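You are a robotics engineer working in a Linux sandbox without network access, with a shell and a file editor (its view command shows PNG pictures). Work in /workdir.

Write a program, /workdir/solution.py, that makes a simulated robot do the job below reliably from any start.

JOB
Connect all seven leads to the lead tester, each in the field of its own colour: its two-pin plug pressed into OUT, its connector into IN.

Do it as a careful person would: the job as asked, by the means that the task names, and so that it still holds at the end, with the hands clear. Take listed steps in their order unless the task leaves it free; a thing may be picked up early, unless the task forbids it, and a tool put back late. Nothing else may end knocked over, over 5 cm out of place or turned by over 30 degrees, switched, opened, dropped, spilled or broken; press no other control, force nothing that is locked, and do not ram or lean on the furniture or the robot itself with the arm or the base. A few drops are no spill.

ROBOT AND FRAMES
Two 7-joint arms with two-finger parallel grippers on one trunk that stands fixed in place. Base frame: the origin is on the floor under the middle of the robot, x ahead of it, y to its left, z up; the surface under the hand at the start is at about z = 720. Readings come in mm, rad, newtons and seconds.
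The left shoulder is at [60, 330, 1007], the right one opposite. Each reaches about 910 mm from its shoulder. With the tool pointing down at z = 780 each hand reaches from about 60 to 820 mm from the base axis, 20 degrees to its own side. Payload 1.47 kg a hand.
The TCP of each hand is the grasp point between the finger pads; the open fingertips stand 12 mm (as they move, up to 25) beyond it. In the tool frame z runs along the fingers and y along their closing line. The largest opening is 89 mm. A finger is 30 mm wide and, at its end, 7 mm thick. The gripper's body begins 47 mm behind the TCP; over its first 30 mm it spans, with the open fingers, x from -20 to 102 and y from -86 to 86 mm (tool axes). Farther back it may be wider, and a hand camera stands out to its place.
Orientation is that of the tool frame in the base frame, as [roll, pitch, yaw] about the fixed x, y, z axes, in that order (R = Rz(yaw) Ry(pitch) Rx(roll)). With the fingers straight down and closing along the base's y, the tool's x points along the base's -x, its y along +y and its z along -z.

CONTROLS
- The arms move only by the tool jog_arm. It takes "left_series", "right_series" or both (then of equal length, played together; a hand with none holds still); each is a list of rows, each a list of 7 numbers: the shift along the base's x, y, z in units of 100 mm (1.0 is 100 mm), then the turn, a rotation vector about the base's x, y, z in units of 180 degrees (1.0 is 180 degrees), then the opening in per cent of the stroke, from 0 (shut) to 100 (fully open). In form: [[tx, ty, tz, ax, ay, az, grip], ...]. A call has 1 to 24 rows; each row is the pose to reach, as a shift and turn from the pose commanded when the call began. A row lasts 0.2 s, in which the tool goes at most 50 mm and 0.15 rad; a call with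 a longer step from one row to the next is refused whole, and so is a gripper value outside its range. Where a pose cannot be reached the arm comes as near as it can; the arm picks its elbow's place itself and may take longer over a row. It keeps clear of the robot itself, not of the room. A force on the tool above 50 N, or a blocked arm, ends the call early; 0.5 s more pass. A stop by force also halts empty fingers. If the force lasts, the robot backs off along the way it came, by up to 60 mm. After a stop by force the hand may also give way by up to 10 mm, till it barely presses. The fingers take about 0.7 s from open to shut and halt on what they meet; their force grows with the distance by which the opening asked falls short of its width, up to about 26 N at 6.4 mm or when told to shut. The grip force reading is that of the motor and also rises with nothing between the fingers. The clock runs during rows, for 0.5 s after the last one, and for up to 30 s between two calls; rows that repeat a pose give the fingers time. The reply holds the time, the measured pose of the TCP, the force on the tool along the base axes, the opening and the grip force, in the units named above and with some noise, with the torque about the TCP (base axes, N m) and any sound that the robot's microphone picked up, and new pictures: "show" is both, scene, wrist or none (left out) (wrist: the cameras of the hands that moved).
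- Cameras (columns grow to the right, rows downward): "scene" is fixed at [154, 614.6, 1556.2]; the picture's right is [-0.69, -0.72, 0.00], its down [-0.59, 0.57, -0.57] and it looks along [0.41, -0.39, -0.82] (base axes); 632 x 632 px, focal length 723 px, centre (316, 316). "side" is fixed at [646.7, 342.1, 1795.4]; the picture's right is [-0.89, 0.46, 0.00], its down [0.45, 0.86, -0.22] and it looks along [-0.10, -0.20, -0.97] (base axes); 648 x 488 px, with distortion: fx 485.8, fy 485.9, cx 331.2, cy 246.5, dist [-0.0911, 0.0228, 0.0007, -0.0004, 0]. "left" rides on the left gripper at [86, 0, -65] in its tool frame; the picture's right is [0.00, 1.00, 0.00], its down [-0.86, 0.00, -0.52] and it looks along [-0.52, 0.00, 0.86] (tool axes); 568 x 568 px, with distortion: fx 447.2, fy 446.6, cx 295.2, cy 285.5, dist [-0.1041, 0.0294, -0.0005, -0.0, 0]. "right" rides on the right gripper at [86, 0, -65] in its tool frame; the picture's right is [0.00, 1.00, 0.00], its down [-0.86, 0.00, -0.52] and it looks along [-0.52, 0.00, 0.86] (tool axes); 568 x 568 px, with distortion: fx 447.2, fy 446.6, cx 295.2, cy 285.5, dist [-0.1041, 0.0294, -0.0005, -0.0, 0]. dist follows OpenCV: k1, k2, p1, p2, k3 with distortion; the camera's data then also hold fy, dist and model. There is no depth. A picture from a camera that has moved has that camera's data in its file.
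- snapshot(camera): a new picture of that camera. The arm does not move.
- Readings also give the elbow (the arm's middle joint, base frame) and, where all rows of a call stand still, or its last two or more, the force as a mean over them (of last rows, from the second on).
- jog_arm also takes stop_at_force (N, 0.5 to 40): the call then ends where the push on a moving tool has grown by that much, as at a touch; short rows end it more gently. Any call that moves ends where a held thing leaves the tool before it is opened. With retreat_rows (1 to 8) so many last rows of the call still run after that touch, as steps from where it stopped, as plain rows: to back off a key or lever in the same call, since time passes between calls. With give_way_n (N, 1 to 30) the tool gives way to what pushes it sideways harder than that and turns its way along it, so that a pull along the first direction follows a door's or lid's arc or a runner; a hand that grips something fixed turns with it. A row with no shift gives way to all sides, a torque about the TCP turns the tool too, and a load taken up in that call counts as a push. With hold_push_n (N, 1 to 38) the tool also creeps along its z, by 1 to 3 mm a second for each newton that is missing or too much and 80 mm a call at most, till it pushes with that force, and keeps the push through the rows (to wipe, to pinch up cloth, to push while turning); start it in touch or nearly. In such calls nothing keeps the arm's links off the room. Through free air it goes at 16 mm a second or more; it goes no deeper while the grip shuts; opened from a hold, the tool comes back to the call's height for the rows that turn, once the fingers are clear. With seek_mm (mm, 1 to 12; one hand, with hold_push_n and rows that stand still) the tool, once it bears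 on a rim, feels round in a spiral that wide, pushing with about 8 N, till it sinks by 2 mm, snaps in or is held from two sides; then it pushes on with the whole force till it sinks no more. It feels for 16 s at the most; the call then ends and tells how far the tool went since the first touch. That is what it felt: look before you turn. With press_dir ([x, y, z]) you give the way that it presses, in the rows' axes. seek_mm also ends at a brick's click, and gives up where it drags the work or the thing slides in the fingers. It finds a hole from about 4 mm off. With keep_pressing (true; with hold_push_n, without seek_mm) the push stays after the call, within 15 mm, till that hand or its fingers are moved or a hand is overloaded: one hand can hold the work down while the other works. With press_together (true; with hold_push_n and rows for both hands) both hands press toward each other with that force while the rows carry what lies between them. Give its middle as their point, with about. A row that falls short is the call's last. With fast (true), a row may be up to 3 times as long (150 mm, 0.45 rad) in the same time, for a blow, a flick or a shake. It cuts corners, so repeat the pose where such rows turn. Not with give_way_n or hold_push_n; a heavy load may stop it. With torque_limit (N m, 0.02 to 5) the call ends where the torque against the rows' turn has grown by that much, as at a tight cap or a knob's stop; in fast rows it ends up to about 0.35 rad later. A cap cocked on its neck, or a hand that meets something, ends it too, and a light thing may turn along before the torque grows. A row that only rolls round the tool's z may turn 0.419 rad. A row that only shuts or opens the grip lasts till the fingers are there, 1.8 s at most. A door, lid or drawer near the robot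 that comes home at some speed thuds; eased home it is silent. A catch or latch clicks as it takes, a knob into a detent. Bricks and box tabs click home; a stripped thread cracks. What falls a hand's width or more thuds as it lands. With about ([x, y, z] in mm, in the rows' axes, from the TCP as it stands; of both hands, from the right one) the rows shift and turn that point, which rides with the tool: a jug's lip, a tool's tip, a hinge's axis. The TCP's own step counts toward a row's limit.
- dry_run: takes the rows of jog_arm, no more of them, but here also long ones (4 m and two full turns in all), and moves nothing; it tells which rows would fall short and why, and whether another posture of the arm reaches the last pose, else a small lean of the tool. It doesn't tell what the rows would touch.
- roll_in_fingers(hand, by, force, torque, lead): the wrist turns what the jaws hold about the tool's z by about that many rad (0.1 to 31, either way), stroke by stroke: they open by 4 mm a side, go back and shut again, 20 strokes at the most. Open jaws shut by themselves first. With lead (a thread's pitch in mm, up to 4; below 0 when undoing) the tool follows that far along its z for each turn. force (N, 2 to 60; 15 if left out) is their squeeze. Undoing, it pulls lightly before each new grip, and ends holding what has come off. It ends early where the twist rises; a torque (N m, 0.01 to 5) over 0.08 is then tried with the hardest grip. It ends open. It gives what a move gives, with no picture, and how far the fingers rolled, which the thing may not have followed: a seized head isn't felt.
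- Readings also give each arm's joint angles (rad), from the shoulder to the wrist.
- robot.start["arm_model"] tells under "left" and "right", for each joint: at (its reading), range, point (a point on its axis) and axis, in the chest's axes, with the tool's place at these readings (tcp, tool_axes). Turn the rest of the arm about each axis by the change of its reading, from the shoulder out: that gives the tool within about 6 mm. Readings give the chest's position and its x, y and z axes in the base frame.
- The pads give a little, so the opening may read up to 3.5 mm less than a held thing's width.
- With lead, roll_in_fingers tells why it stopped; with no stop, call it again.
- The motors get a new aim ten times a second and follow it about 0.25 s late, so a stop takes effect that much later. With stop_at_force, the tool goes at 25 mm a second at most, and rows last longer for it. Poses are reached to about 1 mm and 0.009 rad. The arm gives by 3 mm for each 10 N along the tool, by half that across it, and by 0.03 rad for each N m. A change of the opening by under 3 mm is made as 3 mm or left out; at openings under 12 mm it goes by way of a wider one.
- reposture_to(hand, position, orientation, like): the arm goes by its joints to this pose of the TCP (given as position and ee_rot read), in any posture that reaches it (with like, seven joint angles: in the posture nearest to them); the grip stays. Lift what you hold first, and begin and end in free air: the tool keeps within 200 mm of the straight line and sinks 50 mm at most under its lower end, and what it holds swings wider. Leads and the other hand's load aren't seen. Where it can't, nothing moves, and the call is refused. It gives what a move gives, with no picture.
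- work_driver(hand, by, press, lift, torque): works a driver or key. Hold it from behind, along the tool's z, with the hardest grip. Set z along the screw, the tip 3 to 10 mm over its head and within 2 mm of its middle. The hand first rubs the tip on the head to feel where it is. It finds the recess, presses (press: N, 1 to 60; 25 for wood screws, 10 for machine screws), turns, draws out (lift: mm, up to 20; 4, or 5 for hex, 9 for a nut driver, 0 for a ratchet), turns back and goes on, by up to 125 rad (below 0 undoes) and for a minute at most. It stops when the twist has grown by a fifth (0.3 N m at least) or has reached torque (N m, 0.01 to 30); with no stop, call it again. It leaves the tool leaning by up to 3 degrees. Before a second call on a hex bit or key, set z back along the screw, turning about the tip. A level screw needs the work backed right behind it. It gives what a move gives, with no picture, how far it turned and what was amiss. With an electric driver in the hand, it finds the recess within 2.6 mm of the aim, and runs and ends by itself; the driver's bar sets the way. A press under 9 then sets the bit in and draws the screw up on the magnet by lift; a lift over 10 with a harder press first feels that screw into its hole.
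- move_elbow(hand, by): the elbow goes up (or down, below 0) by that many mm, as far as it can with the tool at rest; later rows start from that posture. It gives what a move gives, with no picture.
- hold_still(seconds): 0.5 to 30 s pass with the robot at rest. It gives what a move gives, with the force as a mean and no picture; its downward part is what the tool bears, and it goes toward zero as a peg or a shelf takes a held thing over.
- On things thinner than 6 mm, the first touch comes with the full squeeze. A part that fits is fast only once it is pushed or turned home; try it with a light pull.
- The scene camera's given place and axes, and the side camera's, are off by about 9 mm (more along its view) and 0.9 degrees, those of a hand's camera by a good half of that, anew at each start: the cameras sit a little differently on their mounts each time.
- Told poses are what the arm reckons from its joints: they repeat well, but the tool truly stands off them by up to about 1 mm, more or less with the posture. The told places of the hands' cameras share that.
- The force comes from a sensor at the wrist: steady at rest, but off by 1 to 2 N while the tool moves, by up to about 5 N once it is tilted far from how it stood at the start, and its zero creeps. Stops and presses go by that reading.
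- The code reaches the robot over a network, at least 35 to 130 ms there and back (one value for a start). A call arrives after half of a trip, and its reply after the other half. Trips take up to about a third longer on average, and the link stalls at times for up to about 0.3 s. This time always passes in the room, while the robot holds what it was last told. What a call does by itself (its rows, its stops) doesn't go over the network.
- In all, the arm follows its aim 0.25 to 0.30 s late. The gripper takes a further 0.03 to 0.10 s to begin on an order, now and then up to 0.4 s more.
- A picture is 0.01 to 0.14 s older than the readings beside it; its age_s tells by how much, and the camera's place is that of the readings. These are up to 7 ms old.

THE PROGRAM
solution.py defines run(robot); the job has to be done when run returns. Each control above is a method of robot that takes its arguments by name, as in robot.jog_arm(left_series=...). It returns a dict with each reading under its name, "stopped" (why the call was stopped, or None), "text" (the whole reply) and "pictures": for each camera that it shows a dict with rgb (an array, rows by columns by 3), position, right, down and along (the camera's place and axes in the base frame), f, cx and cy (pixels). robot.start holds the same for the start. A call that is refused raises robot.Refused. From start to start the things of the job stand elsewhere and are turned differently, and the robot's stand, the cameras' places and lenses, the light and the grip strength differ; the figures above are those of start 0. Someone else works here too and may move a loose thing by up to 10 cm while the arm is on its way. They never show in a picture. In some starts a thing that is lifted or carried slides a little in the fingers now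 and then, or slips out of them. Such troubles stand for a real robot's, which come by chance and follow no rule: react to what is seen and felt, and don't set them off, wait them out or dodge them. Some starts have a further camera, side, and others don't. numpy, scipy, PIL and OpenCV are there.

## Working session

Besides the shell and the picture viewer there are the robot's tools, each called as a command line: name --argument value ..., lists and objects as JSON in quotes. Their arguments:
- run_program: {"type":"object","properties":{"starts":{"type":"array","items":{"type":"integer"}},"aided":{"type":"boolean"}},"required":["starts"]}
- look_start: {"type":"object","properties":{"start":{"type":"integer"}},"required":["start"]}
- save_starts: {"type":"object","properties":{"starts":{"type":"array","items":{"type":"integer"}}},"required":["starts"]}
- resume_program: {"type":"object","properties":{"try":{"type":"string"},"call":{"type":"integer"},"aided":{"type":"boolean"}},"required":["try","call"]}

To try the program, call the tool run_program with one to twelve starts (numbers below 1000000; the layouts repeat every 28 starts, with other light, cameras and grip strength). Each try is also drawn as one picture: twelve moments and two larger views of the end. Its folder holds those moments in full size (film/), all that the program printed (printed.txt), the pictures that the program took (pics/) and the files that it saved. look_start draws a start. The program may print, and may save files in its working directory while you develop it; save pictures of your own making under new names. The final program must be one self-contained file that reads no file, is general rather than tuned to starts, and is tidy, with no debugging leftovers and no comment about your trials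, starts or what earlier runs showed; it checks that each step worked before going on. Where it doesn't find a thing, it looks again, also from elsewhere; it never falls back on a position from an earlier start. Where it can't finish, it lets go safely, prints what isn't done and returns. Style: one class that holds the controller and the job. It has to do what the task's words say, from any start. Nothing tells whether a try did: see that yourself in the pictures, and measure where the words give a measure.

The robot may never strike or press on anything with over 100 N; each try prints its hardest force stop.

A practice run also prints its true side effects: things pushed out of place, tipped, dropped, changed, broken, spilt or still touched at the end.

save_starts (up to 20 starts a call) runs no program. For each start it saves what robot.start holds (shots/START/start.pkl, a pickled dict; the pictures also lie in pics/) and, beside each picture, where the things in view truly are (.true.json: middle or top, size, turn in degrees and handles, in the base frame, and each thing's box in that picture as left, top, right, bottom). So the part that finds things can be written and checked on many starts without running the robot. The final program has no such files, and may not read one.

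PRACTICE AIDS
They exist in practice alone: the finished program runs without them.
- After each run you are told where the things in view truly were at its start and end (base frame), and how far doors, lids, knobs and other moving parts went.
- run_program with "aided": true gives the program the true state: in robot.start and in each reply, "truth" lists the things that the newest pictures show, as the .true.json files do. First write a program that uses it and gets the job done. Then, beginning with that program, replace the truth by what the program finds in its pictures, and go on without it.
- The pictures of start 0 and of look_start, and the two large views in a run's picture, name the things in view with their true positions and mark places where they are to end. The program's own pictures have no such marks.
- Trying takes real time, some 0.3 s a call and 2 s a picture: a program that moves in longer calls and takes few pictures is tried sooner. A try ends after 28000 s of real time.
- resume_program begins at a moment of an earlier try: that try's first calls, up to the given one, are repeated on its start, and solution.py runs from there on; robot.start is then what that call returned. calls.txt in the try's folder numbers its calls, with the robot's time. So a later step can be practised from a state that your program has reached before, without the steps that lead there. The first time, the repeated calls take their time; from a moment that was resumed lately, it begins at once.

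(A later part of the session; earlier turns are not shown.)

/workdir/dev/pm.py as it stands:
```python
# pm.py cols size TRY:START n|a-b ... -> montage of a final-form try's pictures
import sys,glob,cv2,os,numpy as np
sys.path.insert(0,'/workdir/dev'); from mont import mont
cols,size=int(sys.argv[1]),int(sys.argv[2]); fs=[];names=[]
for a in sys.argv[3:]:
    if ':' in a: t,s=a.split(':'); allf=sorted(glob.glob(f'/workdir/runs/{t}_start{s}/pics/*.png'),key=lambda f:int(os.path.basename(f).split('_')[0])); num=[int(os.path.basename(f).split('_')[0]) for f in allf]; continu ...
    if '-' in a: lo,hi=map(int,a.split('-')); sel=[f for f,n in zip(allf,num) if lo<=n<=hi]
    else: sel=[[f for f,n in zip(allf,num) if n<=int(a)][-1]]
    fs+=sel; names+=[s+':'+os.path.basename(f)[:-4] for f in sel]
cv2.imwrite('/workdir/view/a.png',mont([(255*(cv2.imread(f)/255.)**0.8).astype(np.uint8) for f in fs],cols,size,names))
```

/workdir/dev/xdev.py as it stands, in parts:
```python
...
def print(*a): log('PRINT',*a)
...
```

View /workdir/view/a.png

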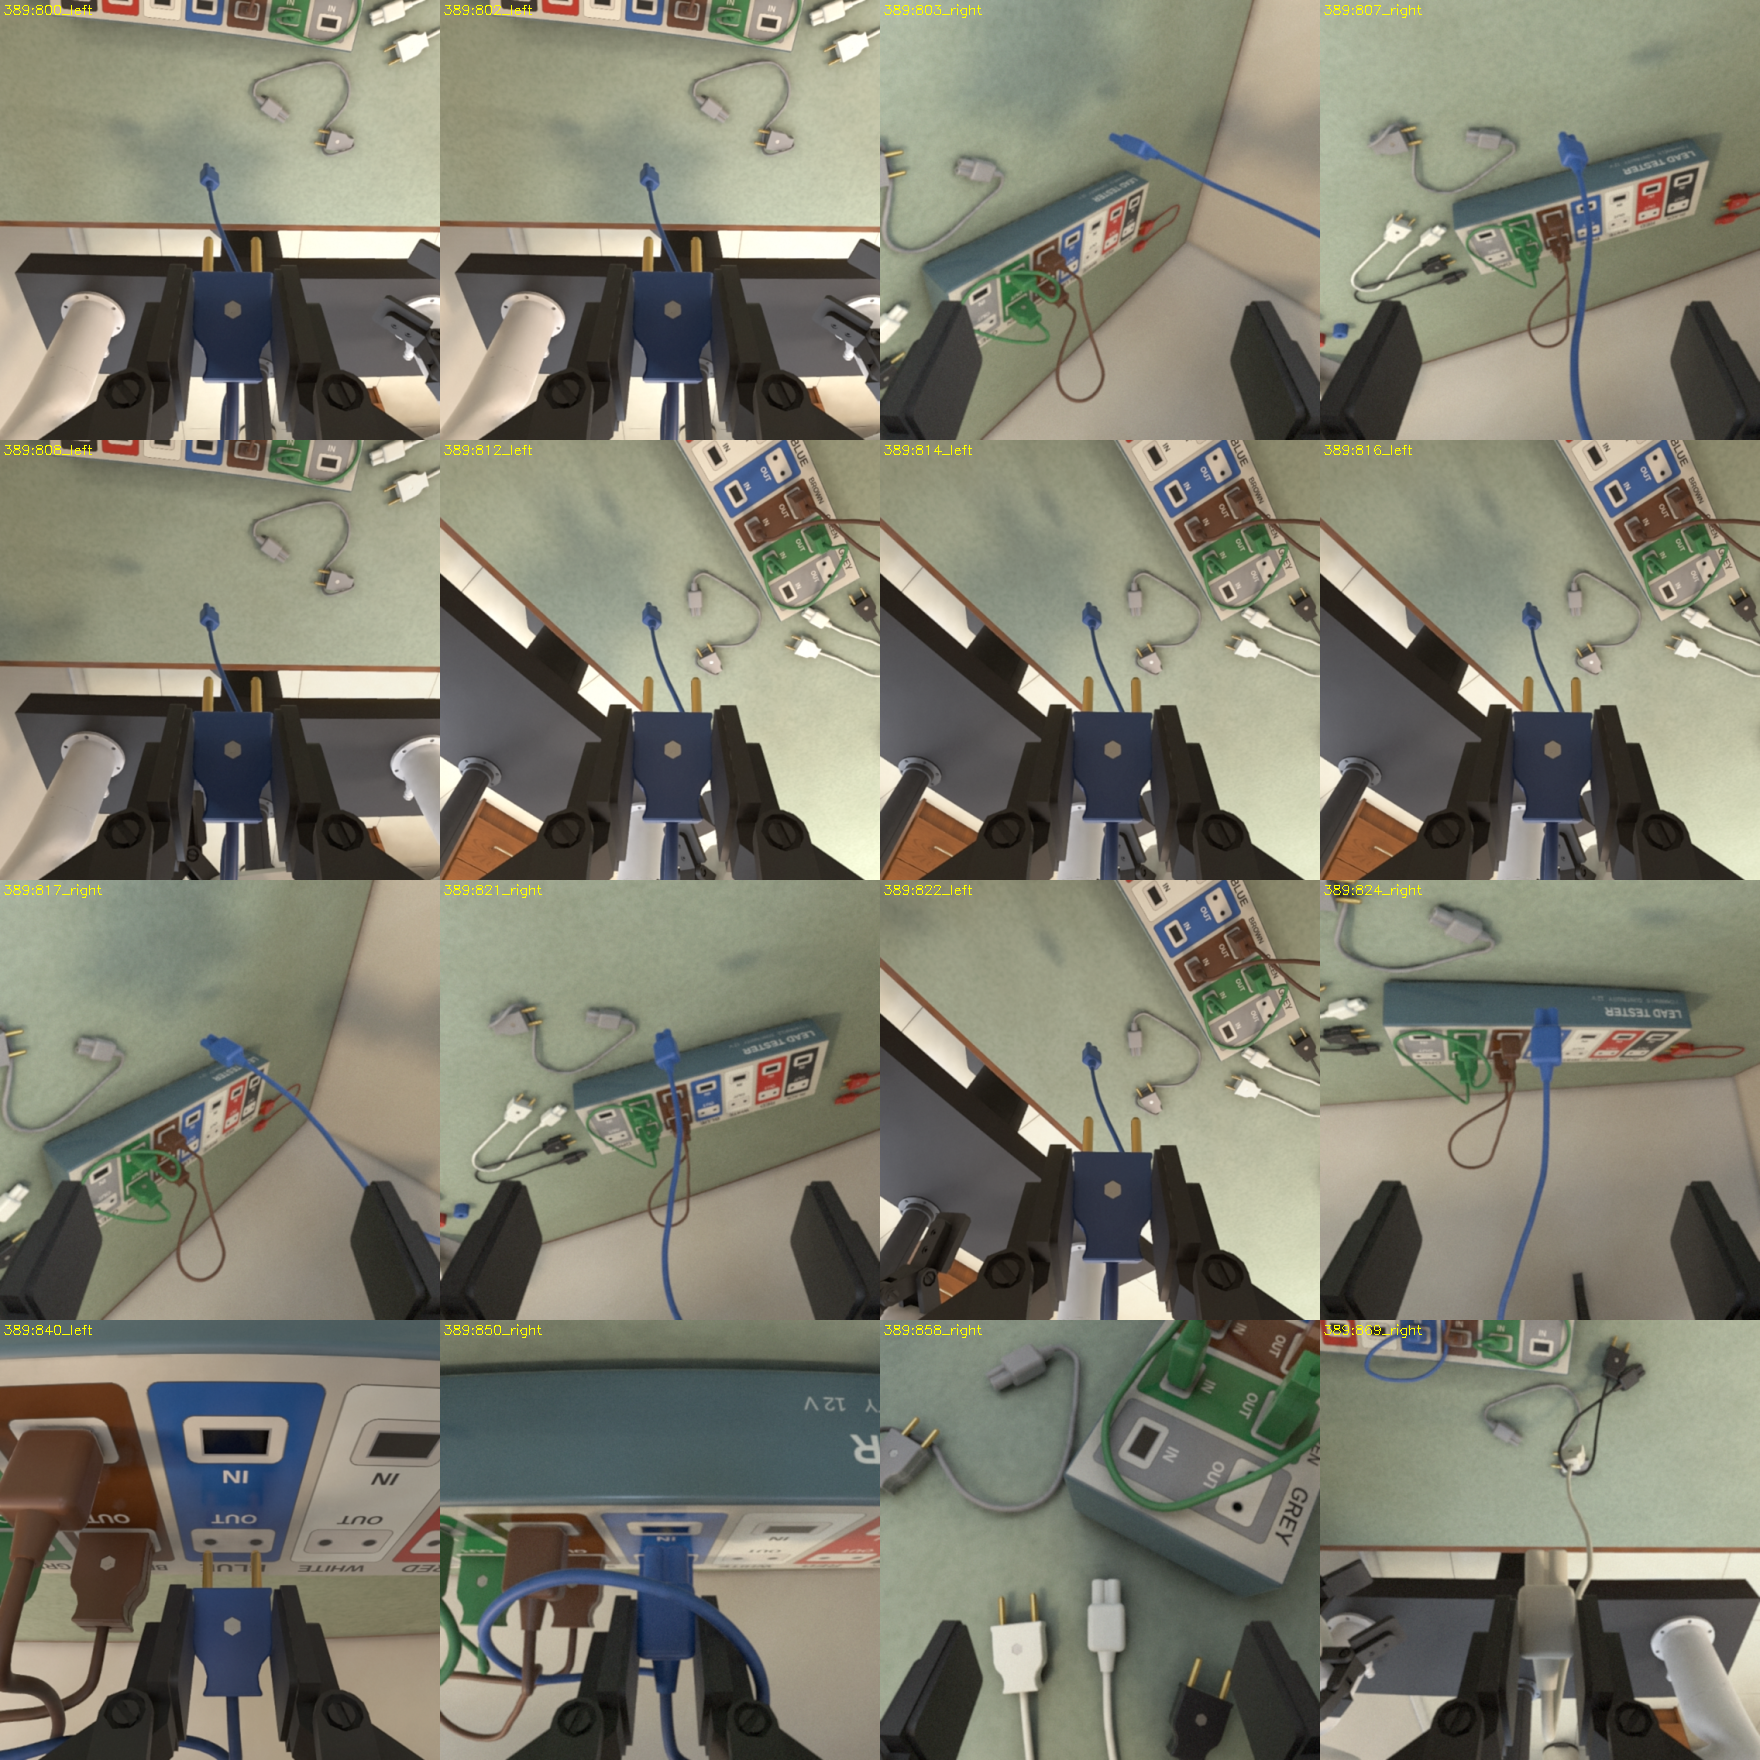

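```bash
cd /workdir && sed -n 294,712p src/h_job.py
```

```text
    def locate(self, colour):
        """Looks for a lead's free ends: where it was last, then all over the table."""
        guess, axes = np.append(self.guesses.get(colour, apply(self.tester, -180 * X))[:2], TABLE), self.tester[:3, :3]
        hand, ends = self.handy(guess), self.free_ends(colour)
        self.loose = {end: part for end, part in self.loose.items() if end not in ends}
        for everywhere in (False, True):
            if everywhere:
                views, room = self.survey(), box_points(370, 600, 8, 120, 7) + (610, 80, TABLE)
            else:
                views = [self.view_of(hand, guess + axes @ (0, side * 70, 0), axes @ (0.2, -side * 0.1, -1), 400)
                         for side in (-SIDE[hand], SIDE[hand])]
                room = box_points(260, 320, 8, 90, 6) + guess
            visited = []
            for fit in best_fits(self.sights(views, colour), [kind for _, kind in ends], room, 8):
                place, enough = fit['pose'][:3, 3], all if fit['likeness'] > 0.15 else any
                if enough(end in self.loose for end in ends) or len(visited) == 3:
                    break
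                if all(np.linalg.norm(place - seen) > 60 for seen in visited):
                    self.look_closely(colour, place)
                    visited.append(place)
            if any(end in self.loose for end in ends):
                return

    # ------------------------------------------------------------ planning how to take an end up

    def can_seat(self, hand, end, grip):
        return stretch(self.chains[hand], upright(self.tester, *end, SEATED[end[1]]) @ grip) < 638

    def air_holds(self, hand, end):
        """The holds from which a hand can seat an end that it takes where that stands or hangs; the best first."""
        kind = end[1]
        grips = [slanted_grip(np.radians(slant), FINGER_FRONT[kind], -LYING[kind] - 6, WIDTH[kind]) for slant in AIR_SLANTS[kind]]
        return [{'hand': hand, 'end': end, 'grip': grip, 'width': WIDTH[kind], 'seating': self.can_seat(hand, end, grip)}
                for grip in [grip for grip in grips if self.can_seat(hand, end, grip)] or grips]

    def role_cost(self, hand, end):
        """How ill it suits that this hand has this end, and the other hand the other end."""
        plug_hand = hand if end[1] == 'plug' else other(hand)
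        return (40 * (not self.air_holds(plug_hand, (end[0], 'plug'))[0]['seating'])
                + 20 * (not self.air_holds(other(plug_hand), (end[0], 'connector'))[0]['seating'])
                + 14 * (plug_hand == 'right' and end[0] != FIELDS[-1]))

    def laying_cost(self, end):
        """How ill it suits to lay a lead out by this end and take it anew; the more often, the worse."""
        return self.role_cost(self.best_hand(end), end) + 9 + 4 * sum(colour == end[0] for colour, _ in self.laid)

    def keeping_cost(self, hold):
        return self.role_cost(hold['hand'], hold['end']) + 20 * (not hold['seating'])

    def may_keep(self, hold):
        """Is it better to go on from this hold than to lay the lead out?"""
        return mate_of(hold['end']) in self.seated or self.keeping_cost(hold) <= min(self.laying_cost(hold['end']), 54)

    def best_hand(self, end):
        return min(HANDS, key=lambda hand: self.role_cost(hand, end))

    def picks(self, end, manner):
        """Ways to take a loose end in one of the MANNERS, the best first."""
        kind, part, solids, found = end[1], self.loose[end], packed(self.solids(None, end)), []
        rolls, skews, bite = MANNERS[manner]
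        grips = {'seating': SEATING_GRIPS[kind], 'edgewise': EDGEWISE_GRIPS}.get(manner, LIFTING_GRIPS)
        seating = grips is not LIFTING_GRIPS
        for (rank, (slant, round_part, spin)), roll, skew, face in itertools.product(enumerate(grips), rolls, skews, (0, 180)):
            width, half = (2 * LYING[kind], WIDTH[kind] / 2) if round_part else (WIDTH[kind], LYING[kind])
            width, front = (CORD_WIDTH, -31) if manner == 'cord' else (width, FINGER_FRONT[kind] + max(20 - abs(slant), 0) / 4)
            askew = rolled(spun(rolled(part, face + round_part), skew), roll)
            opening = width + max(14, 0.75 * abs(skew), 0.45 * abs(roll))
            for depth in np.arange(-half - 3, half - max(bite, 4 + width / 2 * np.sin(np.radians(abs(roll)))), 1.0):
                grip = spun(slanted_grip(np.radians(slant), front, depth, width), spin)
                pick, grip = askew @ grip, rolled(np.eye(4), round_part) @ grip
                hands = [hand for hand in HANDS if stretch(self.chains[hand], pick) < 642
                         and (not seating or self.can_seat(hand, end, grip))]
                if pick[2, 2] > -0.45 or not hands:
                    break
                if room_for_fingers(pick, (width, opening), solids) > 0.9:
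                    cost = 0.4 * rank + abs(roll) / 5 + abs(skew) / 6 + (depth + half) / 2 + 5 * (manner == 'cord')
                    cost += 8 * sum(is_near(pick, failed, 15, 0.5) for failed in self.failed_picks)
                    found += [{'hand': hand, 'end': end, 'pick': pick, 'width': width, 'opening': opening, 'grip': grip,
                               'seating': seating, 'cost': cost + stretch(self.chains[hand], pick) / 300}
                              for hand in hands]
                    break
        return sorted(found, key=lambda plan: plan['cost'])

    def in_front(self, y, height):
        """The place at some y and height in the free strip between the robot and the tester."""
        along = apply(inverse(self.tester), (450, y, 0))[1]
        return np.array([np.clip(apply(self.tester, (-185, along, 0))[0], 340, 430), y, TABLE + height])

    def hanging_place(self, holder, height=130):
        return self.in_front(SIDE[holder] * 60, height)

    def abreast(self, hand, caught):
        """Where a hand goes first with an end that it has caught at a pose."""
        return pose(caught[:3, 3] + (0, SIDE[hand] * 70, 70), facing(INWARD[hand]))

    def hanging_routes(self, hand, start, last):
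        """Routes that lift a lead by one end till it hangs free, and bring it round the seated leads to a last pose."""
        x, y, _ = apply(inverse(self.tester), start[:3, 3])
        places, taken = [start[:3, 3]], [socket_place(*end)[1] for end in self.seated]
        if taken and x > -150:
            beside = min(min(y, min(taken) - 150), max(y, max(taken) + 110), key=lambda beside: abs(beside - y))
            places = apply(self.tester, [(x, beside, 0), (-170, beside, 0)])
        places = [in_reach(self.chains[hand], pose(np.append(place[:2], HANGING), DOWN))[:3, 3] for place in [*places, last[:3, 3]]]
        return [[shifted(start, 50 * Z)] + turning_route(places, yaw_of(start), change) + [last]
                for change in both_ways(yaw_of(start), yaw_of(last))]

    def offering(self, hold):
        """The tool pose at which the other end of a held lead hangs at the hanging place."""
        hand = hold['hand']
        return pose(self.hanging_place(hand) + (55, 0, 310), facing(INWARD[hand] * is_backward(hold['grip'])))

    def offering_routes(self, hold, start):
        return self.hanging_routes(hold['hand'], start, self.offering(hold))

    def free_rows(self, rows, offsets):
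        """Some values of y in front of the tester, sorted by how free the table is at offsets from them."""
        taken = [apply(part, -back * X) for part in self.loose.values() for back in (0, 60, 120, 170)] + [1000 * X]
        return sorted(rows, key=lambda y: -min(90, *(
            np.linalg.norm(taken - self.in_front(y + offset, 0), axis=1).min() for offset in offsets)))

    def laying_poses(self, hold, places, side):
        """Tool poses that hold an end just over some places on the table, its tip turned from one side."""
        grip = hold['grip']
        for level, place, away in itertools.product((1, 0), places, (1.57, 2.2, 3.0)):
            backward = is_backward(grip)
            axes = facing(yaw_of(self.tester) - side * away + np.pi * backward, level * np.arcsin(grip[0, 2]) * (1 - 2 * backward))
            yield pose(place + Z * (overhang(axes, hold) + 22), axes)

    def laying_routes(self, hold, start):
        """Routes that bring a held end just over the table, turned so that it is easily taken again."""
        hand, end = hold['hand'], hold['end']
        if mate_of(end) in self.seated:
            side = SIDE[min(HANDS, key=lambda hand: (not self.air_holds(hand, end)[0]['seating'], hand == 'left'))]
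            places = apply(self.tester, socket_place(*end) + [(-x, y, -TESTER_HEIGHT) for x in (130, 180, 90) for y in (0, -50, 50)])
            places = np.roll(places[places[:, 0] > 320], -self.laid.count(end), axis=0)
        else:
            side = SIDE[self.best_hand(end)]
            rows = self.free_rows((20, 80, -40, 140, -100), side * np.array([-30, 60, 150, 240]))[:3]
            places = [self.in_front(y, 0) for y in rows]
            for down in self.laying_poses(hold, places, side):
                last = in_reach(self.chains[hand], pose(self.in_front(down[1, 3] + side * 230, 420), facing(yaw_of(down))))
                half = shifted(between(last, down, 0.6), 70 * Z)
                yield from (route + [half, down] for route in self.hanging_routes(hand, start, last))
        for down in self.laying_poses(hold, places, side):
            yield [shifted(start, Z * max(TABLE + 130 - start[2, 3], 0)), shifted(down, 90 * Z), down]

    def completed(self, plan, routes):
        """The plan with one of the routes to follow the pick, if the arm can run it."""
        hand, width, over = plan['hand'], plan['width'], way_in(plan['pick'], 70)
        solids = packed(self.solids(hand, plan['end']))
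        approach = ([plan['pick']], plan['opening'], solids)
        for route in routes if any(self.ways(hand, over, [approach])) else ():
            legs = [approach, (route, width, solids)]
            if any(self.ways(hand, over, legs)):
                return dict(plan, route=route, legs=legs)
        return None

    def snags(self, plan):
        """Is the arm too short to bring the lead round the seated ones, in whose loops it may catch?"""
        places = even_points(np.array([tool[:3, 3] for tool in self.offering_routes(plan, plan['pick'])[0]]), 20)
        x, y, _ = apply(inverse(self.tester), places).T
        return any(((np.abs(x) < 50) & (np.abs(y - socket_place(*end)[1]) < 70)).any() for end in self.seated)

    def plan_lifting(self, colour):
        """A plan that offers a lead to the other hand, or else lays it out where that can be done; or None.

        A cord keeps a kink by the end that it has hung from, so that end is the one to take again."""
        def cost(plan):
            kink = mate_of(plan['end']) in self.laid and plan['end'] not in self.laid
            return (plan['cost'] + min(self.keeping_cost(plan), self.laying_cost(plan['end'])) + 12 * kink
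                    + 16 * self.snags(plan) + 10 * self.failed_catches.count(mate_of(plan['end'])))

        plans = [plan for end in self.free_ends(colour) if end in self.loose
                 for manner in ('seating', 'body', 'corners', 'cord') for plan in self.picks(end, manner)[:40]]
        for plan in sorted(plans, key=cost):
            routes = self.offering_routes if self.may_keep(plan) else self.laying_routes
            whole = self.completed(plan, itertools.islice(routes(plan, plan['pick']), 12))
            if whole:
                return whole
        return None

    def seating_routes(self, plan, home):
        """Routes that take a connector from its pick to before its socket; with the camera behind, it turns fingers down."""
        pick, lifted = plan['pick'], shifted(plan['pick'], 70 * Z)
        overs = [shifted(home, self.tester[:3, :3] @ (-60, y, 124)) for y in (-150, -70, 0)]
        if not is_backward(plan['grip']):
            return [[lifted, over] for over in overs]
        places = [np.append(pick[:2, 3], overs[-1][2, 3]), overs[-1][:3, 3]]
        return [[lifted, *turning_route(places, yaw_of(pick), change), overs[-1]]
                for change in both_ways(yaw_of(pick), yaw_of(home))]

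    def plan_seating(self, end):
        """A plan that takes a loose connector to its socket, where its plug is seated; or None."""
        if end not in self.loose or end[1] != 'connector':
            return None
        for plan in sorted(self.picks(end, 'seating') + self.picks(end, 'edgewise'), key=lambda plan: plan['cost']):
            home = upright(self.tester, *end, SEATED[end[1]]) @ plan['grip']
            if plan['cost'] < 12.5 and room_for_fingers(home, [plan['width']], packed(self.solids(plan['hand'], end))) > 0:
                whole = self.completed(plan, self.seating_routes(plan, home))
                if whole:
                    return whole
        return None

    def plan_turning(self, end):
        """A plan that just lifts a loose connector, whose plug is seated, to lay it down another way; or None."""
        plans = self.picks(end, 'body') + self.picks(end, 'corners') if end in self.loose and end[1] == 'connector' else []
        wholes = (self.completed(plan, [[shifted(plan['pick'], 70 * Z)]]) for plan in sorted(plans, key=lambda plan: plan['cost']))
        return next(filter(None, wholes), None)

    def plan(self, colour):
        ends = self.free_ends(colour)
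        return self.plan_lifting(colour) if len(ends) == 2 else self.plan_seating(ends[0])

    # ------------------------------------------------------------ taking up and putting down

    def aim(self, plan):
        """Looks at an end once more from over it; returns the pose for gripping it."""
        hand, end = plan['hand'], plan['end']
        self.visit(hand, way_in(plan['pick'], 70), plan['legs'])
        before = self.loose.pop(end)
        self.guesses[end[0]] = before[:3, 3]
        earlier, view = self.recent.pop(end, []), self.look(hand)
        sights = self.sights([view] + earlier, end[0])
        fit = fit_anyhow(sights, end[1], before[:3, 3]) if earlier else fit_part(sights, end[1], before[:3, 3], 'lying')
        part = min(fit['pose'], rolled(fit['pose'], 180), key=lambda part: distance(part, before)[1])
        least = 0.1 if is_near(part, before, 4, 0.12) else 0.35
        if min(fit['likeness'], likeness(sights_of(sights[:1], part[:3, 3]), end[1], part) + 0.15) < least:
            part = before
            if likeness([adapted(s, end[1], part) for s in sights_of(sights[:1], part[:3, 3])], end[1], part) < 0.6:
                self.loose.pop(mate_of(end), None)
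                self.failed_picks.append(plan['pick'])
                raise Setback('it is not where it was')
        pick = part @ inverse(before) @ plan['pick']
        pick = shifted(pick, Z * max(TABLE + 1 - lowest(hand_at(pick, plan['width'])), 0))
        room = room_for_fingers(pick, (plan['width'], plan['opening']), packed(self.solids(None)))
        if not is_near(part, before, 8, 0.35) or room < -0.5:
            if earlier:
                self.loose[end], self.recent[end] = part, [view] + earlier[-2:]
            else:
                self.loose.pop(mate_of(end), None)
                self.look_closely(end[0], part[:3, 3])
            raise Setback('it does not lie as it seemed to')
        return pick

    def shut(self, hold):
        """Shuts the fingers; returns by how much they stay wider than the end that they should hold."""
        self.go(hold['hand'], opening=0)
        return self.gap(hold['hand']) - hold['width']

    def grip(self, hold):
        error = self.shut(hold)
        if not -2 < error < 8:
            raise Setback('the fingers have not got it')
        self.held[hold['hand']] = dict(hold, seating=hold['seating'] and error < 1.5)

    def take(self, plan):
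        """Takes a loose end and carries it along the plan's route."""
        hand, pick = plan['hand'], self.aim(plan)
        self.loose.pop(mate_of(plan['end']), None)
        self.failed_picks.append(pick)
        self.go(hand, way_in(pick, 25), opening=plan['opening'], step=15)
        self.go(hand, pick, stop_at_force=8)
        self.grip(plan)
        self.failed_picks.pop()
        if self.may_keep(plan):
            self.go(hand, *plan['route'], step=30)
        else:
            self.lay_out(hand, plan['route'])

    def lay_out(self, hand, route):
        """Lays a lead down along a route, once it has stopped swinging and so cannot land beyond the table's edge."""
        self.go(hand, *route[:-2], step=30)
        self.now = self.robot.hold_still(seconds=15)
        self.go(hand, *route[-2:], step=22)
        self.set_down(hand)

    def pull_out(self, end):
        """Takes a seated end out again; False where no hand can, or where it may drag other leads along."""
        if any(0 < FIELDS.index(colour) - FIELDS.index(end[0]) < 4 for colour, _ in self.seated):
            return False
        for hand in sorted(HANDS, key=lambda hand: self.role_cost(hand, end)):
            for hold in self.air_holds(hand, end)[:3]:
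                home = upright(self.tester, *end, SEATED[end[1]]) @ hold['grip']
                way = [home @ pose(-back * Z) for back in (110, 15)]
                if hold['seating'] and self.visit(hand, self.above(hand, way[0])):
                    self.go(hand, opening=hold['width'] + 12)
                    if not self.run_any(hand, [way], *GENTLE, stop_at_force=12):
                        self.go(hand, opening=OPEN)
                        continue
                    self.go(hand, home, stop_at_force=12)
                    if -2 < self.shut(hold) < 2.2:
                        self.grip(hold)
                        self.seated.discard(end)
                        self.loose.pop(mate_of(end), None)
                        self.go(hand, shifted(home, 50 * Z), step=5)
                        return True
                    self.withdraw(hand)
        return False

    def withdraw(self, hand):
        """Opens the fingers a little, draws them off what they held, and lifts the hand clear."""
        self.held.pop(hand, None)
        self.move(hand, opening=min(self.gap(hand) + 9, OPEN))
        self.move(hand, self.tool(hand) @ pose(-55 * Z), step=20)
        tool = self.tool(hand)
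        aside = (-40, SIDE[hand] * 70 * (other(hand) in self.held), max(TABLE + 260 - tool[2, 3], 0))
        self.run_any(hand, [[pose(tool[:3, 3] + aside, facing(heading))] for heading in (yaw_of(tool), INWARD[hand])])
        self.move(hand, opening=OPEN)

    def set_down(self, hand):
        """Lowers a held end till it touches and lets go of it. Where that frees the lead, looks how it lies."""
        self.move(hand, shifted(self.tool(hand), -30 * Z), step=10, stop_at_force=3)
        end, place = self.held[hand]['end'], self.held_part(hand)[:3, 3]
        self.guesses[end[0]] = place
        self.withdraw(hand)
        if not self.held:
            self.laid.append(end)
            self.look_closely(end[0], place)

    def put_down(self, hand):
        """Lays a held end on the table in front of the tester. A hand with the other end goes down beside it."""
        hold, mate, side = self.held[hand], other(hand), SIDE[hand]
        if mate in self.held:
            self.come_abreast()
            axes = facing(INWARD[hand])
            height = overhang(axes, hold) + 12
            if not any(self.run_together([{hand: pose(self.in_front(y, height) - 20 * X, axes),
                                           mate: pose(self.in_front(y - side * 190, 190), facing(INWARD[mate]))}])
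                       for y in self.free_rows(side * np.array([110, 60, 160, 10]), (-40, 0, 40))):
                raise Setback('the hands cannot lay it down')
        else:
            self.park(mate)
            self.run_any(hand, self.laying_routes(hold, self.tool(hand)), step=30, stop_at_force=15)
        self.set_down(hand)

    # ------------------------------------------------------------ taking an end that hangs

    def wait_till_still(self, hand):
        """Waits until nothing swings in the picture of a hand's camera."""
        for _ in range(12):
            pictures = [self.picture(hand)['rgb']]
            for seconds in (0.5, 0.7):
                self.now = self.robot.hold_still(seconds=seconds)
                pictures.append(self.picture(hand)['rgb'])
                if differ(pictures[0], pictures[-1]):
                    break
            else:
                return
            self.now = self.robot.hold_still(seconds=6)

    def views_of_hanging(self, hand, place):
        """Views of what hangs at a place, once it is still: two by this hand, and one by the hand that it hangs from."""
        views = []
        for directions in HANGING_VIEWS:
            if any(self.visit(hand, looking_at(place, unit(np.array([x, -SIDE[hand] * y, -1])), 310, np.pi + SIDE[hand] * 0.4))
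                   for x, y in directions):
                if not views:
                    self.wait_till_still(other(hand))
                views.append(self.look(hand))
        return views and views + [self.look(other(hand))]

    def see_hanging(self, hand, end, place):
        """The pose of the end that hangs from the other hand near a place, and the sights that show it."""
        holder = other(hand)
        for shift in (0 * X, (-30, -SIDE[holder] * 50, -10), (0, SIDE[holder] * 100, 0)):
            self.run_any(holder, [[shifted(self.tool(holder), shift)]] if any(shift) else [], step=12)
            views = self.views_of_hanging(hand, place)
            if views:
                self.tester, sights = followed(views, self.tester), self.sights(views, end[0], hanging=True)
                for fit in best_fits(sights, [end[1]], box_points(110, 130, -90, 100, 5) + place, 2, 'hanging'):
                    if fit['likeness'] > 0.2 and fit['pose'][2, 3] > TABLE + 35:
                        return polished(sights, end[1], fit['pose']), sights
        raise Setback('its hanging end is not in sight')

    def approaches(self, hand, end, part):
        """Holds of a hanging end that keep the hand off its cord, each with the end's pose for the face to take it by.

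        After a miss the hand comes in less steeply."""
        found, steepest = [], 0.92 if self.failed_catches.count(end) % 2 else 1.15
        for (rank, hold), face in itertools.product(enumerate(self.air_holds(hand, end)), (part, rolled(part, 180))):
            tool = face @ hold['grip']
            dip = np.arcsin(-tool[2, 2])
            if 0 < dip < min(steepest, 2.23 - np.arcsin(hold['grip'][0, 2])) and tool[2, 0] < 0.2:
                found.append((rank + 10 * max(0.6 - dip, 0), hold, face))
        return [choice[1:] for choice in sorted(found, key=lambda choice: choice[0])]

    def catching(self, hand, hold, face, foreseen=None):
        """The postures by which a hand gets before a hanging end, if it can take it so and carry it off; else None."""
        chain, solids = self.chains[hand], self.solids(hand, joints=foreseen)
        wide, near = (solids + [block(pose(apply(face, -45 * X)), -half, half, -half, half, 0, 260)] for half in (30, 4))
        way = [face @ hold['grip'] @ pose(-back * Z) for back in (130, 60, 0)]
        legs = [(way[:1], OPEN, eased(wide, arm_balls(chain, self.joints(hand), OPEN))), (way, hold['width'] + 30, packed(near))]
        back = [([self.abreast(hand, way[-1])], hold['width'], packed(self.solids(None)))]
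        for seed in [None] + SWIVELS + LEANING if -1.2 < SIDE[hand] * bearing(way[0]) < 0.3 else ():
            found = passage(chain, self.joints(hand), seed, legs)
            if found and any(passage(chain, found[1], seed, back) for seed in (None, SWIVELS[0])):
                return found[0]
        return None

    def present(self, hand, end, part):
        """Moves the holding hand so that this hand can take the hanging end; returns where that will hang."""
        holder, ranked, choices = other(hand), enumerate(self.approaches(hand, end, part)), []
        for (rank, (hold, face)), height, aside in itertools.product(ranked, (130, 180), (0.2, 0.5, 0.85)):
            for angle in both_ways(bearing(face @ hold['grip']), -SIDE[hand] * aside):
                choices.append((abs(angle) + 0.4 * rank + height / 100 + 3 * aside, angle, height, hold, face))
        clear = packed(self.solids(None))
        choices.sort(key=lambda choice: choice[0])
        for errors, (_, angle, height, hold, face) in itertools.product(((-0.2, 0.2), (0,)), choices):
            place = self.hanging_place(holder, height)
            if abs(angle) > 5 or (abs(angle) < 0.25 and np.linalg.norm(place - part[:3, 3]) < 25):
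                continue
            route = orbit(self.tool(holder), part[:3, 3], angle, place - part[:3, 3])
            joints = rehearse(self.chains[holder], self.joints(holder), [(route, 28, clear)])
            joints = joints if joints is None else posture_near(self.chains[holder], SWIVELS[0], route[-1])
            faces = [pose(place, turn(Z * (angle + error)) @ face[:3, :3]) for error in errors]
            if (joints is not None and abs(joints[6]) < 2.75
                    and all(self.catching(hand, hold, face, joints) is not None for face in faces)):
                if not self.run_any(holder, [route], step=12, swing=0.1):
                    self.park(hand)
```

```bash
cd /workdir && python - <<'E'
import glob,os
fs=sorted(glob.glob('runs/043_start388/pics/*.png'),key=lambda f:int(os.path.basename(f).split('_')[0]))
calls=[l.split() for l in open('runs/043_start388/calls.txt')]
snaps=[c for c in calls if c[3]=='snapshot']
print(len(fs),len(snaps))
fs=[f for f in fs if int(os.path.basename(f).split('_')[0])>0]
print(' '.join(f"{os.path.basename(f)[:-4]}@{c[1]}" for f,c in zip(fs,snaps) if 690<float(c[1])<1300))
print()
print(' '.join(f"{os.path.basename(f)[:-4]}@{c[1]}" for f,c in zip(fs,snaps) if 1850<float(c[1])<2500))
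E
cat runs/043_start395/printed.txt; ls runs/043_start388/film
```

```text
514 510
380_right@696.0 388_right@715.0 399_right@734.0 401_right@735.1 403_right@741.8 405_right@742.9 407_right@749.5 409_right@750.6 411_right@757.2 413_right@758.3 415_right@759.6 416_left@759.7 418_left@761.7 419_right@761.9 425_left@767.7 441_left@808.8 451_right@829.7 455_right@846.1 474_right@895.5 488_right@937.5 516_left@1003.4 518_left@1005.9 520_left@1009.4 522_left@1012.0 524_left@1016.8 526_left@1020.6 530_left@1032.9 543_left@1056.5 545_left@1059.0 547_left@1062.0 549_left@1063.7 551_left@1067.7 553_left@1071.3 557_left@1083.4 568_left@1104.5 570_left@1106.6 572_left@1109.8 575_left@1111.6 577_left@1116.8 579_left@1120.3 581_left@1127.5 592_left@1151.6 594_left@1153.8 619_left@1206.8 621_left@1208.8 625_left@1222.6 627_left@1225.1 629_left@1227.0 635_right@1238.2 637_right@1241.1 639_right@1245.8 641_right@1247.8 644_right@1259.8 646_right@1262.2 648_right@1263.9 653_left@1275.3 655_left@1277.7 657_left@1282.4 659_left@1285.9

980_left@1910.8 982_left@1911.9 984_left@1913.2 985_right@1913.3 987_right@1915.3 988_left@1915.5 992_left@1923.9 994_left@1925.0 996_left@1926.3 997_right@1926.4 999_right@1928.4 1000_left@1928.6 1008_right@1938.1 1021_left@1983.5 1025_left@1988.8 1044_left@2021.9 1057_left@2050.6 1088_right@2119.6 1090_right@2120.7 1092_right@2122.0 1093_left@2122.1 1095_left@2124.1 1096_right@2124.3 1103_left@2132.4 1118_left@2178.5 1128_right@2197.2 1133_right@2217.7 1147_right@2254.2 1160_right@2289.6 1183_left@2360.2 1185_left@2362.9 1187_left@2366.6 1189_left@2369.2 1191_left@2374.0 1193_left@2377.4 1198_right@2388.9 1212_left@2419.0 1214_left@2421.6 1216_left@2424.8 1218_left@2427.3 1220_left@2432.4 1222_left@2435.6 1227_right@2447.3 1231_left@2454.8 1233_left@2456.6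 1236_left@2461.2 1238_left@2465.2 1242_left@2473.8 1254_left@2493.7 1256_left@2497.8
All seven leads are connected.
00_0s.png
01_105s.png
02_166s.png
03_346s.png
04_547s.png
05_951s.png
06_1170s.png
07_1619s.png
08_2000s.png
09_2731s.png
10_3193s.png
11_3603s.png
```

```bash
cd /workdir && python dev/pm.py 5 352 043:388 425 441 451 455 474 488 516 524 530 549 557 581 594 629 659 1008 1021 1044 1057 1103 1118 1128 1133 1147 1160
```

```text
(no output)
```

View /workdir/view/a.png

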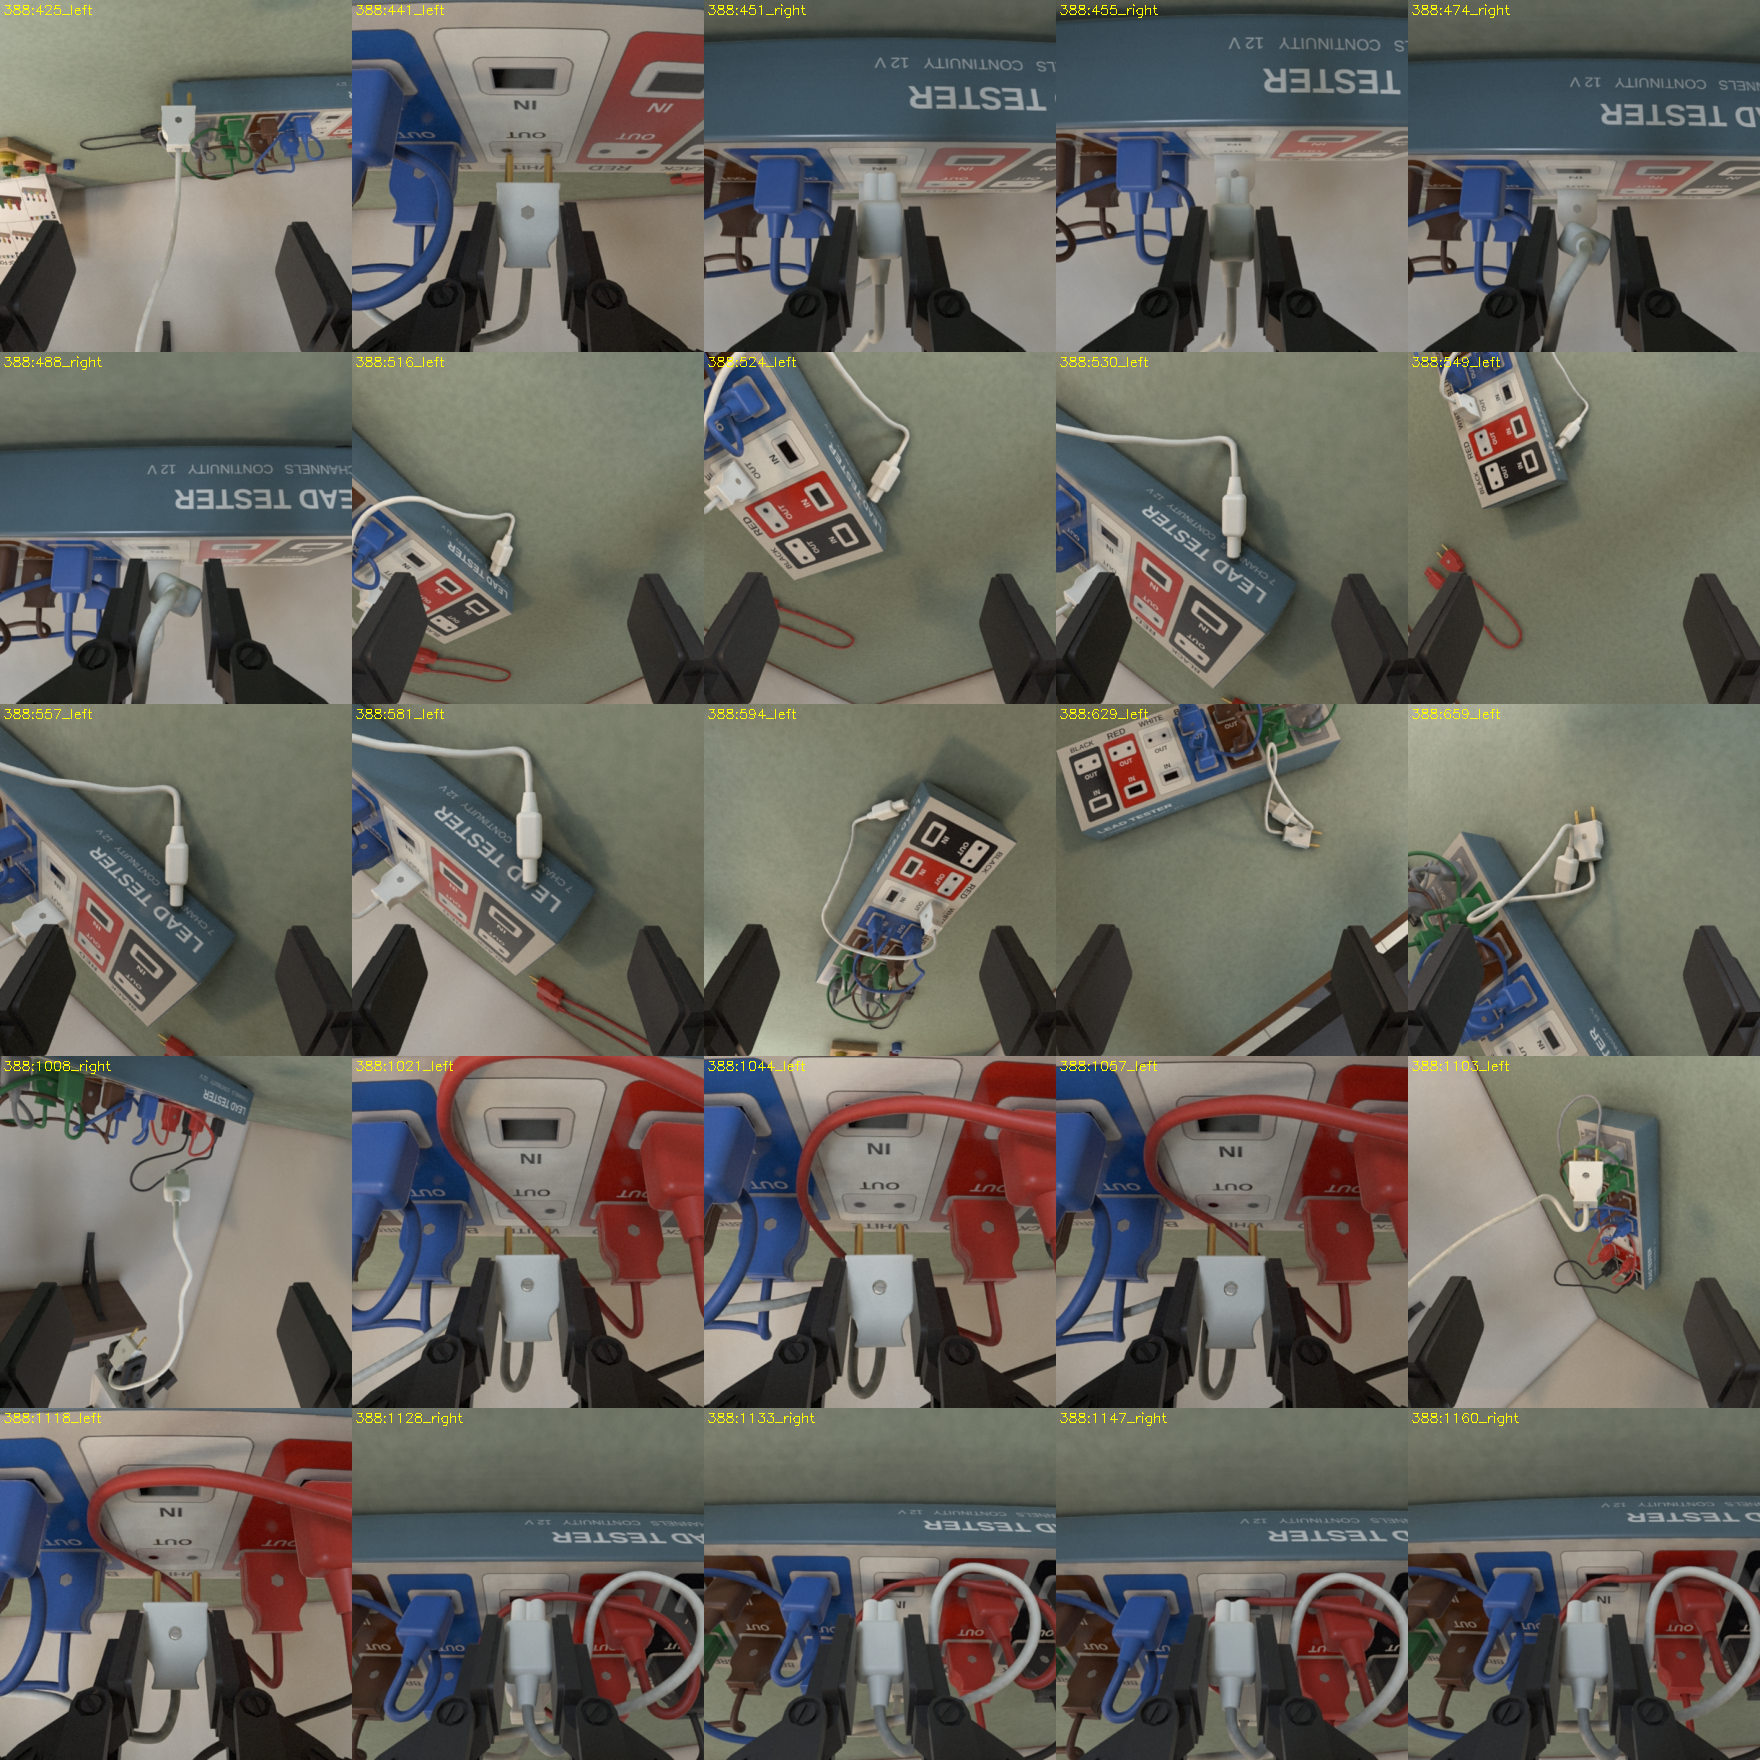

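```bash
cd /workdir && for s in 388 399; do cmp solution.py runs/043_start$s/solution.py && echo "same as run $s"; done; grep -nE "open\(|pickle|imread|imwrite|np\.load|np\.save|truth|import |print\(|TODO|debug" solution.py; grep -nE "^class " solution.py; grep -niE "#.*(start [0-9]|trial|run [0-9]|earlier run)" solution.py; python -m pyflakes solution.py 2>/dev/null; cat dev/rep.py; python dev/rep.py 043; tail -qn1 runs/043_start*/printed.txt | sort | uniq -c
```

```text
same as run 388
same as run 399
2:import functools
3:import itertools
5:import cv2
6:import numpy as np
7:from scipy.optimize import least_squares
8:from scipy.spatial import cKDTree
9:from scipy.spatial.transform import Rotation
2004:            print(*arguments, 'setback:', setback)
2041:        print('Not done: ' + ', '.join(map(' '.join, self.undone())) if self.undone() else 'All seven leads are connected.')
1068:class Setback(Exception):
1072:class LeadJob:
# rep.py TRY... -> groups of repeated line-up pictures (same hand, nearly same place, low)
import sys,glob,os,json,numpy as np
for t in sys.argv[1:]:
  for d in sorted(glob.glob(f'/workdir/runs/{t}_start*')):
    fs=sorted(glob.glob(d+'/pics/*.png'),key=lambda f:int(os.path.basename(f).split('_')[0]))
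    groups=[];prev=None
    for f in fs:
        j=f[:-4]+'.json'
        if not os.path.exists(j): continue
        c=json.load(open(j)); p=np.array(c['position']); n=os.path.basename(f)[:-4]
        if p[2]>925 or 'scene' in n or 'side' in n: prev=None; continue
        if prev is not None and np.linalg.norm(p-prev)<35: groups[-1].append(n)
        else: groups.append([n])
        prev=p
    print(os.path.basename(d),[g for g in groups if len(g)>1])
043_start388 [['292_right', '297_right'], ['451_right', '455_right', '474_right', '488_right'], ['1021_left', '1025_left', '1044_left', '1057_left'], ['1128_right', '1133_right', '1147_right', '1160_right']]
043_start389 [['396_left', '400_left', '419_left', '433_left'], ['905_right', '910_right'], ['1328_right', '1332_right']]
043_start390 []
043_start391 [['187_left', '191_left', '207_left', '222_left']]
043_start392 [['202_right', '207_right']]
043_start393 [['441_right', '446_right'], ['513_left', '518_left', '532_left', '546_left']]
043_start394 [['621_left', '625_left']]
043_start395 [['311_right', '315_right', '330_right']]
043_start396 [['151_left', '156_left'], ['356_left', '360_left', '375_left', '389_left']]
043_start397 []
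043_start398 [['111_right', '117_right', '134_right', '149_right']]
043_start399 []
     10 All seven leads are connected.
      1 Not done: black plug, black connector
      1 Not done: white connector
```

```bash
cd /workdir && python dev/pm.py 5 352 043:388 1183 1189 1193 1198 1212 1218 1222 1227 1231 1236 1238 1242 1254 1256 9999
```

```text
(no output)
```

View /workdir/view/a.png

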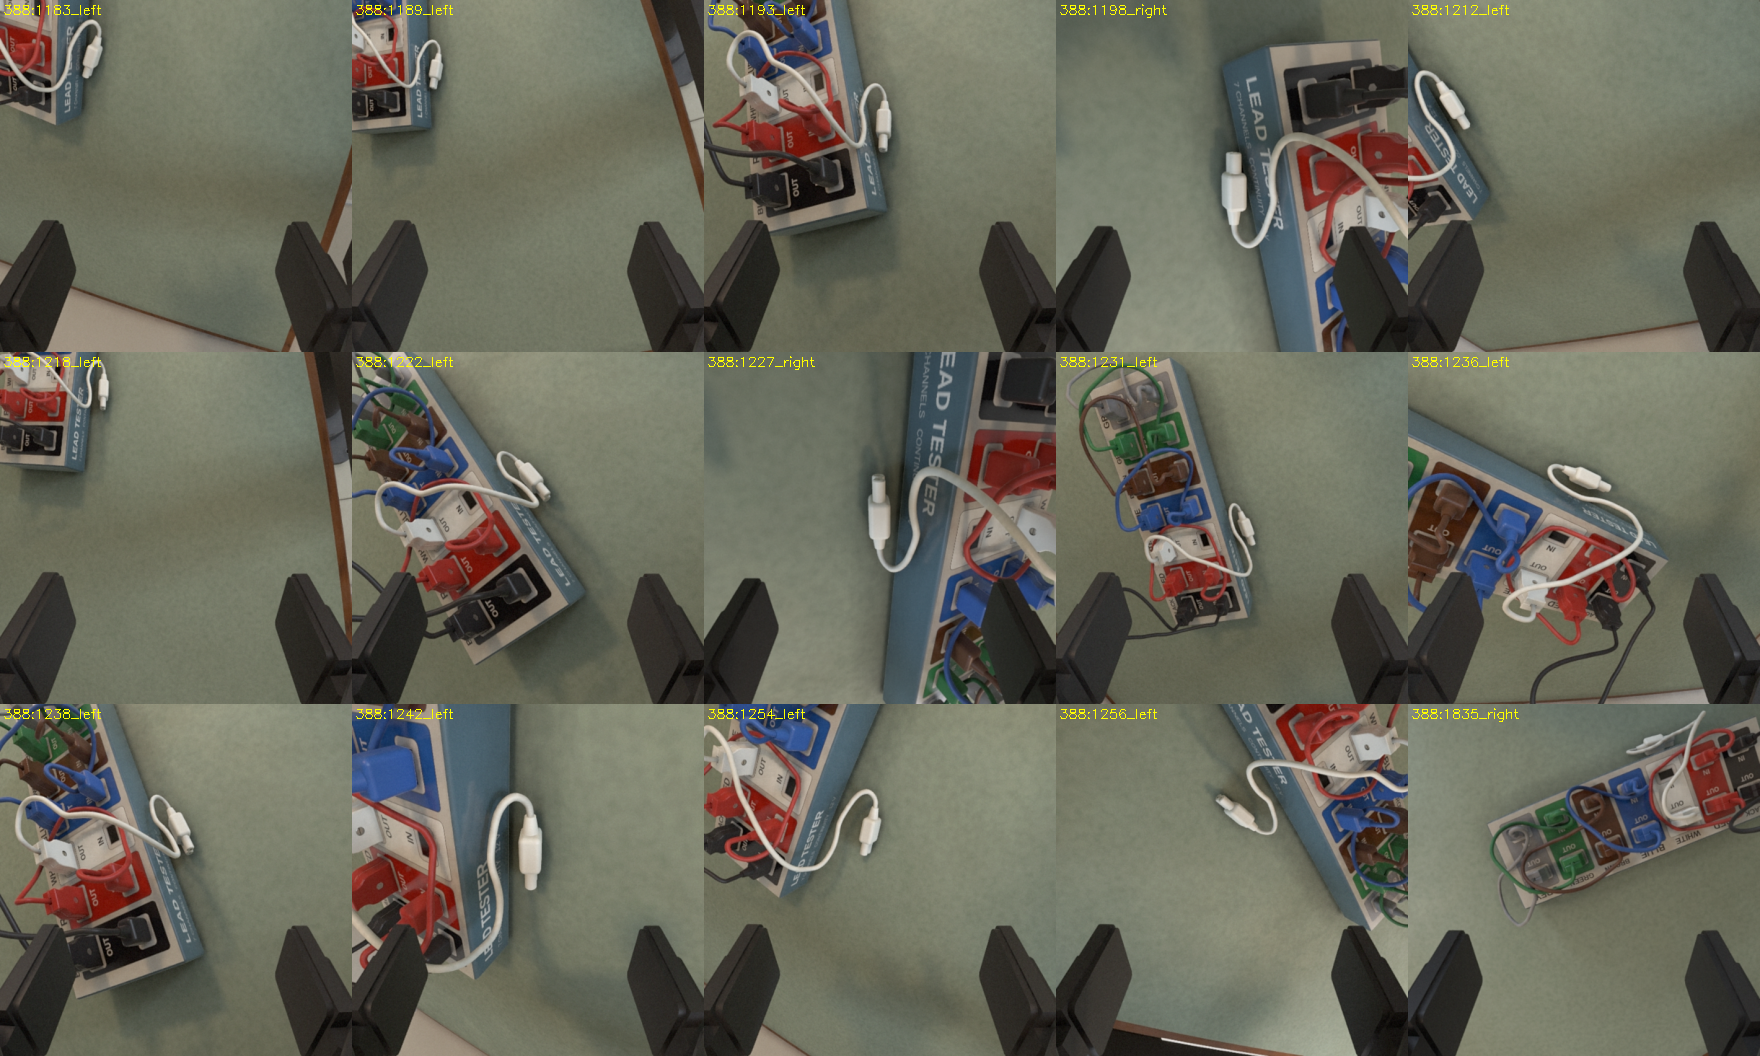

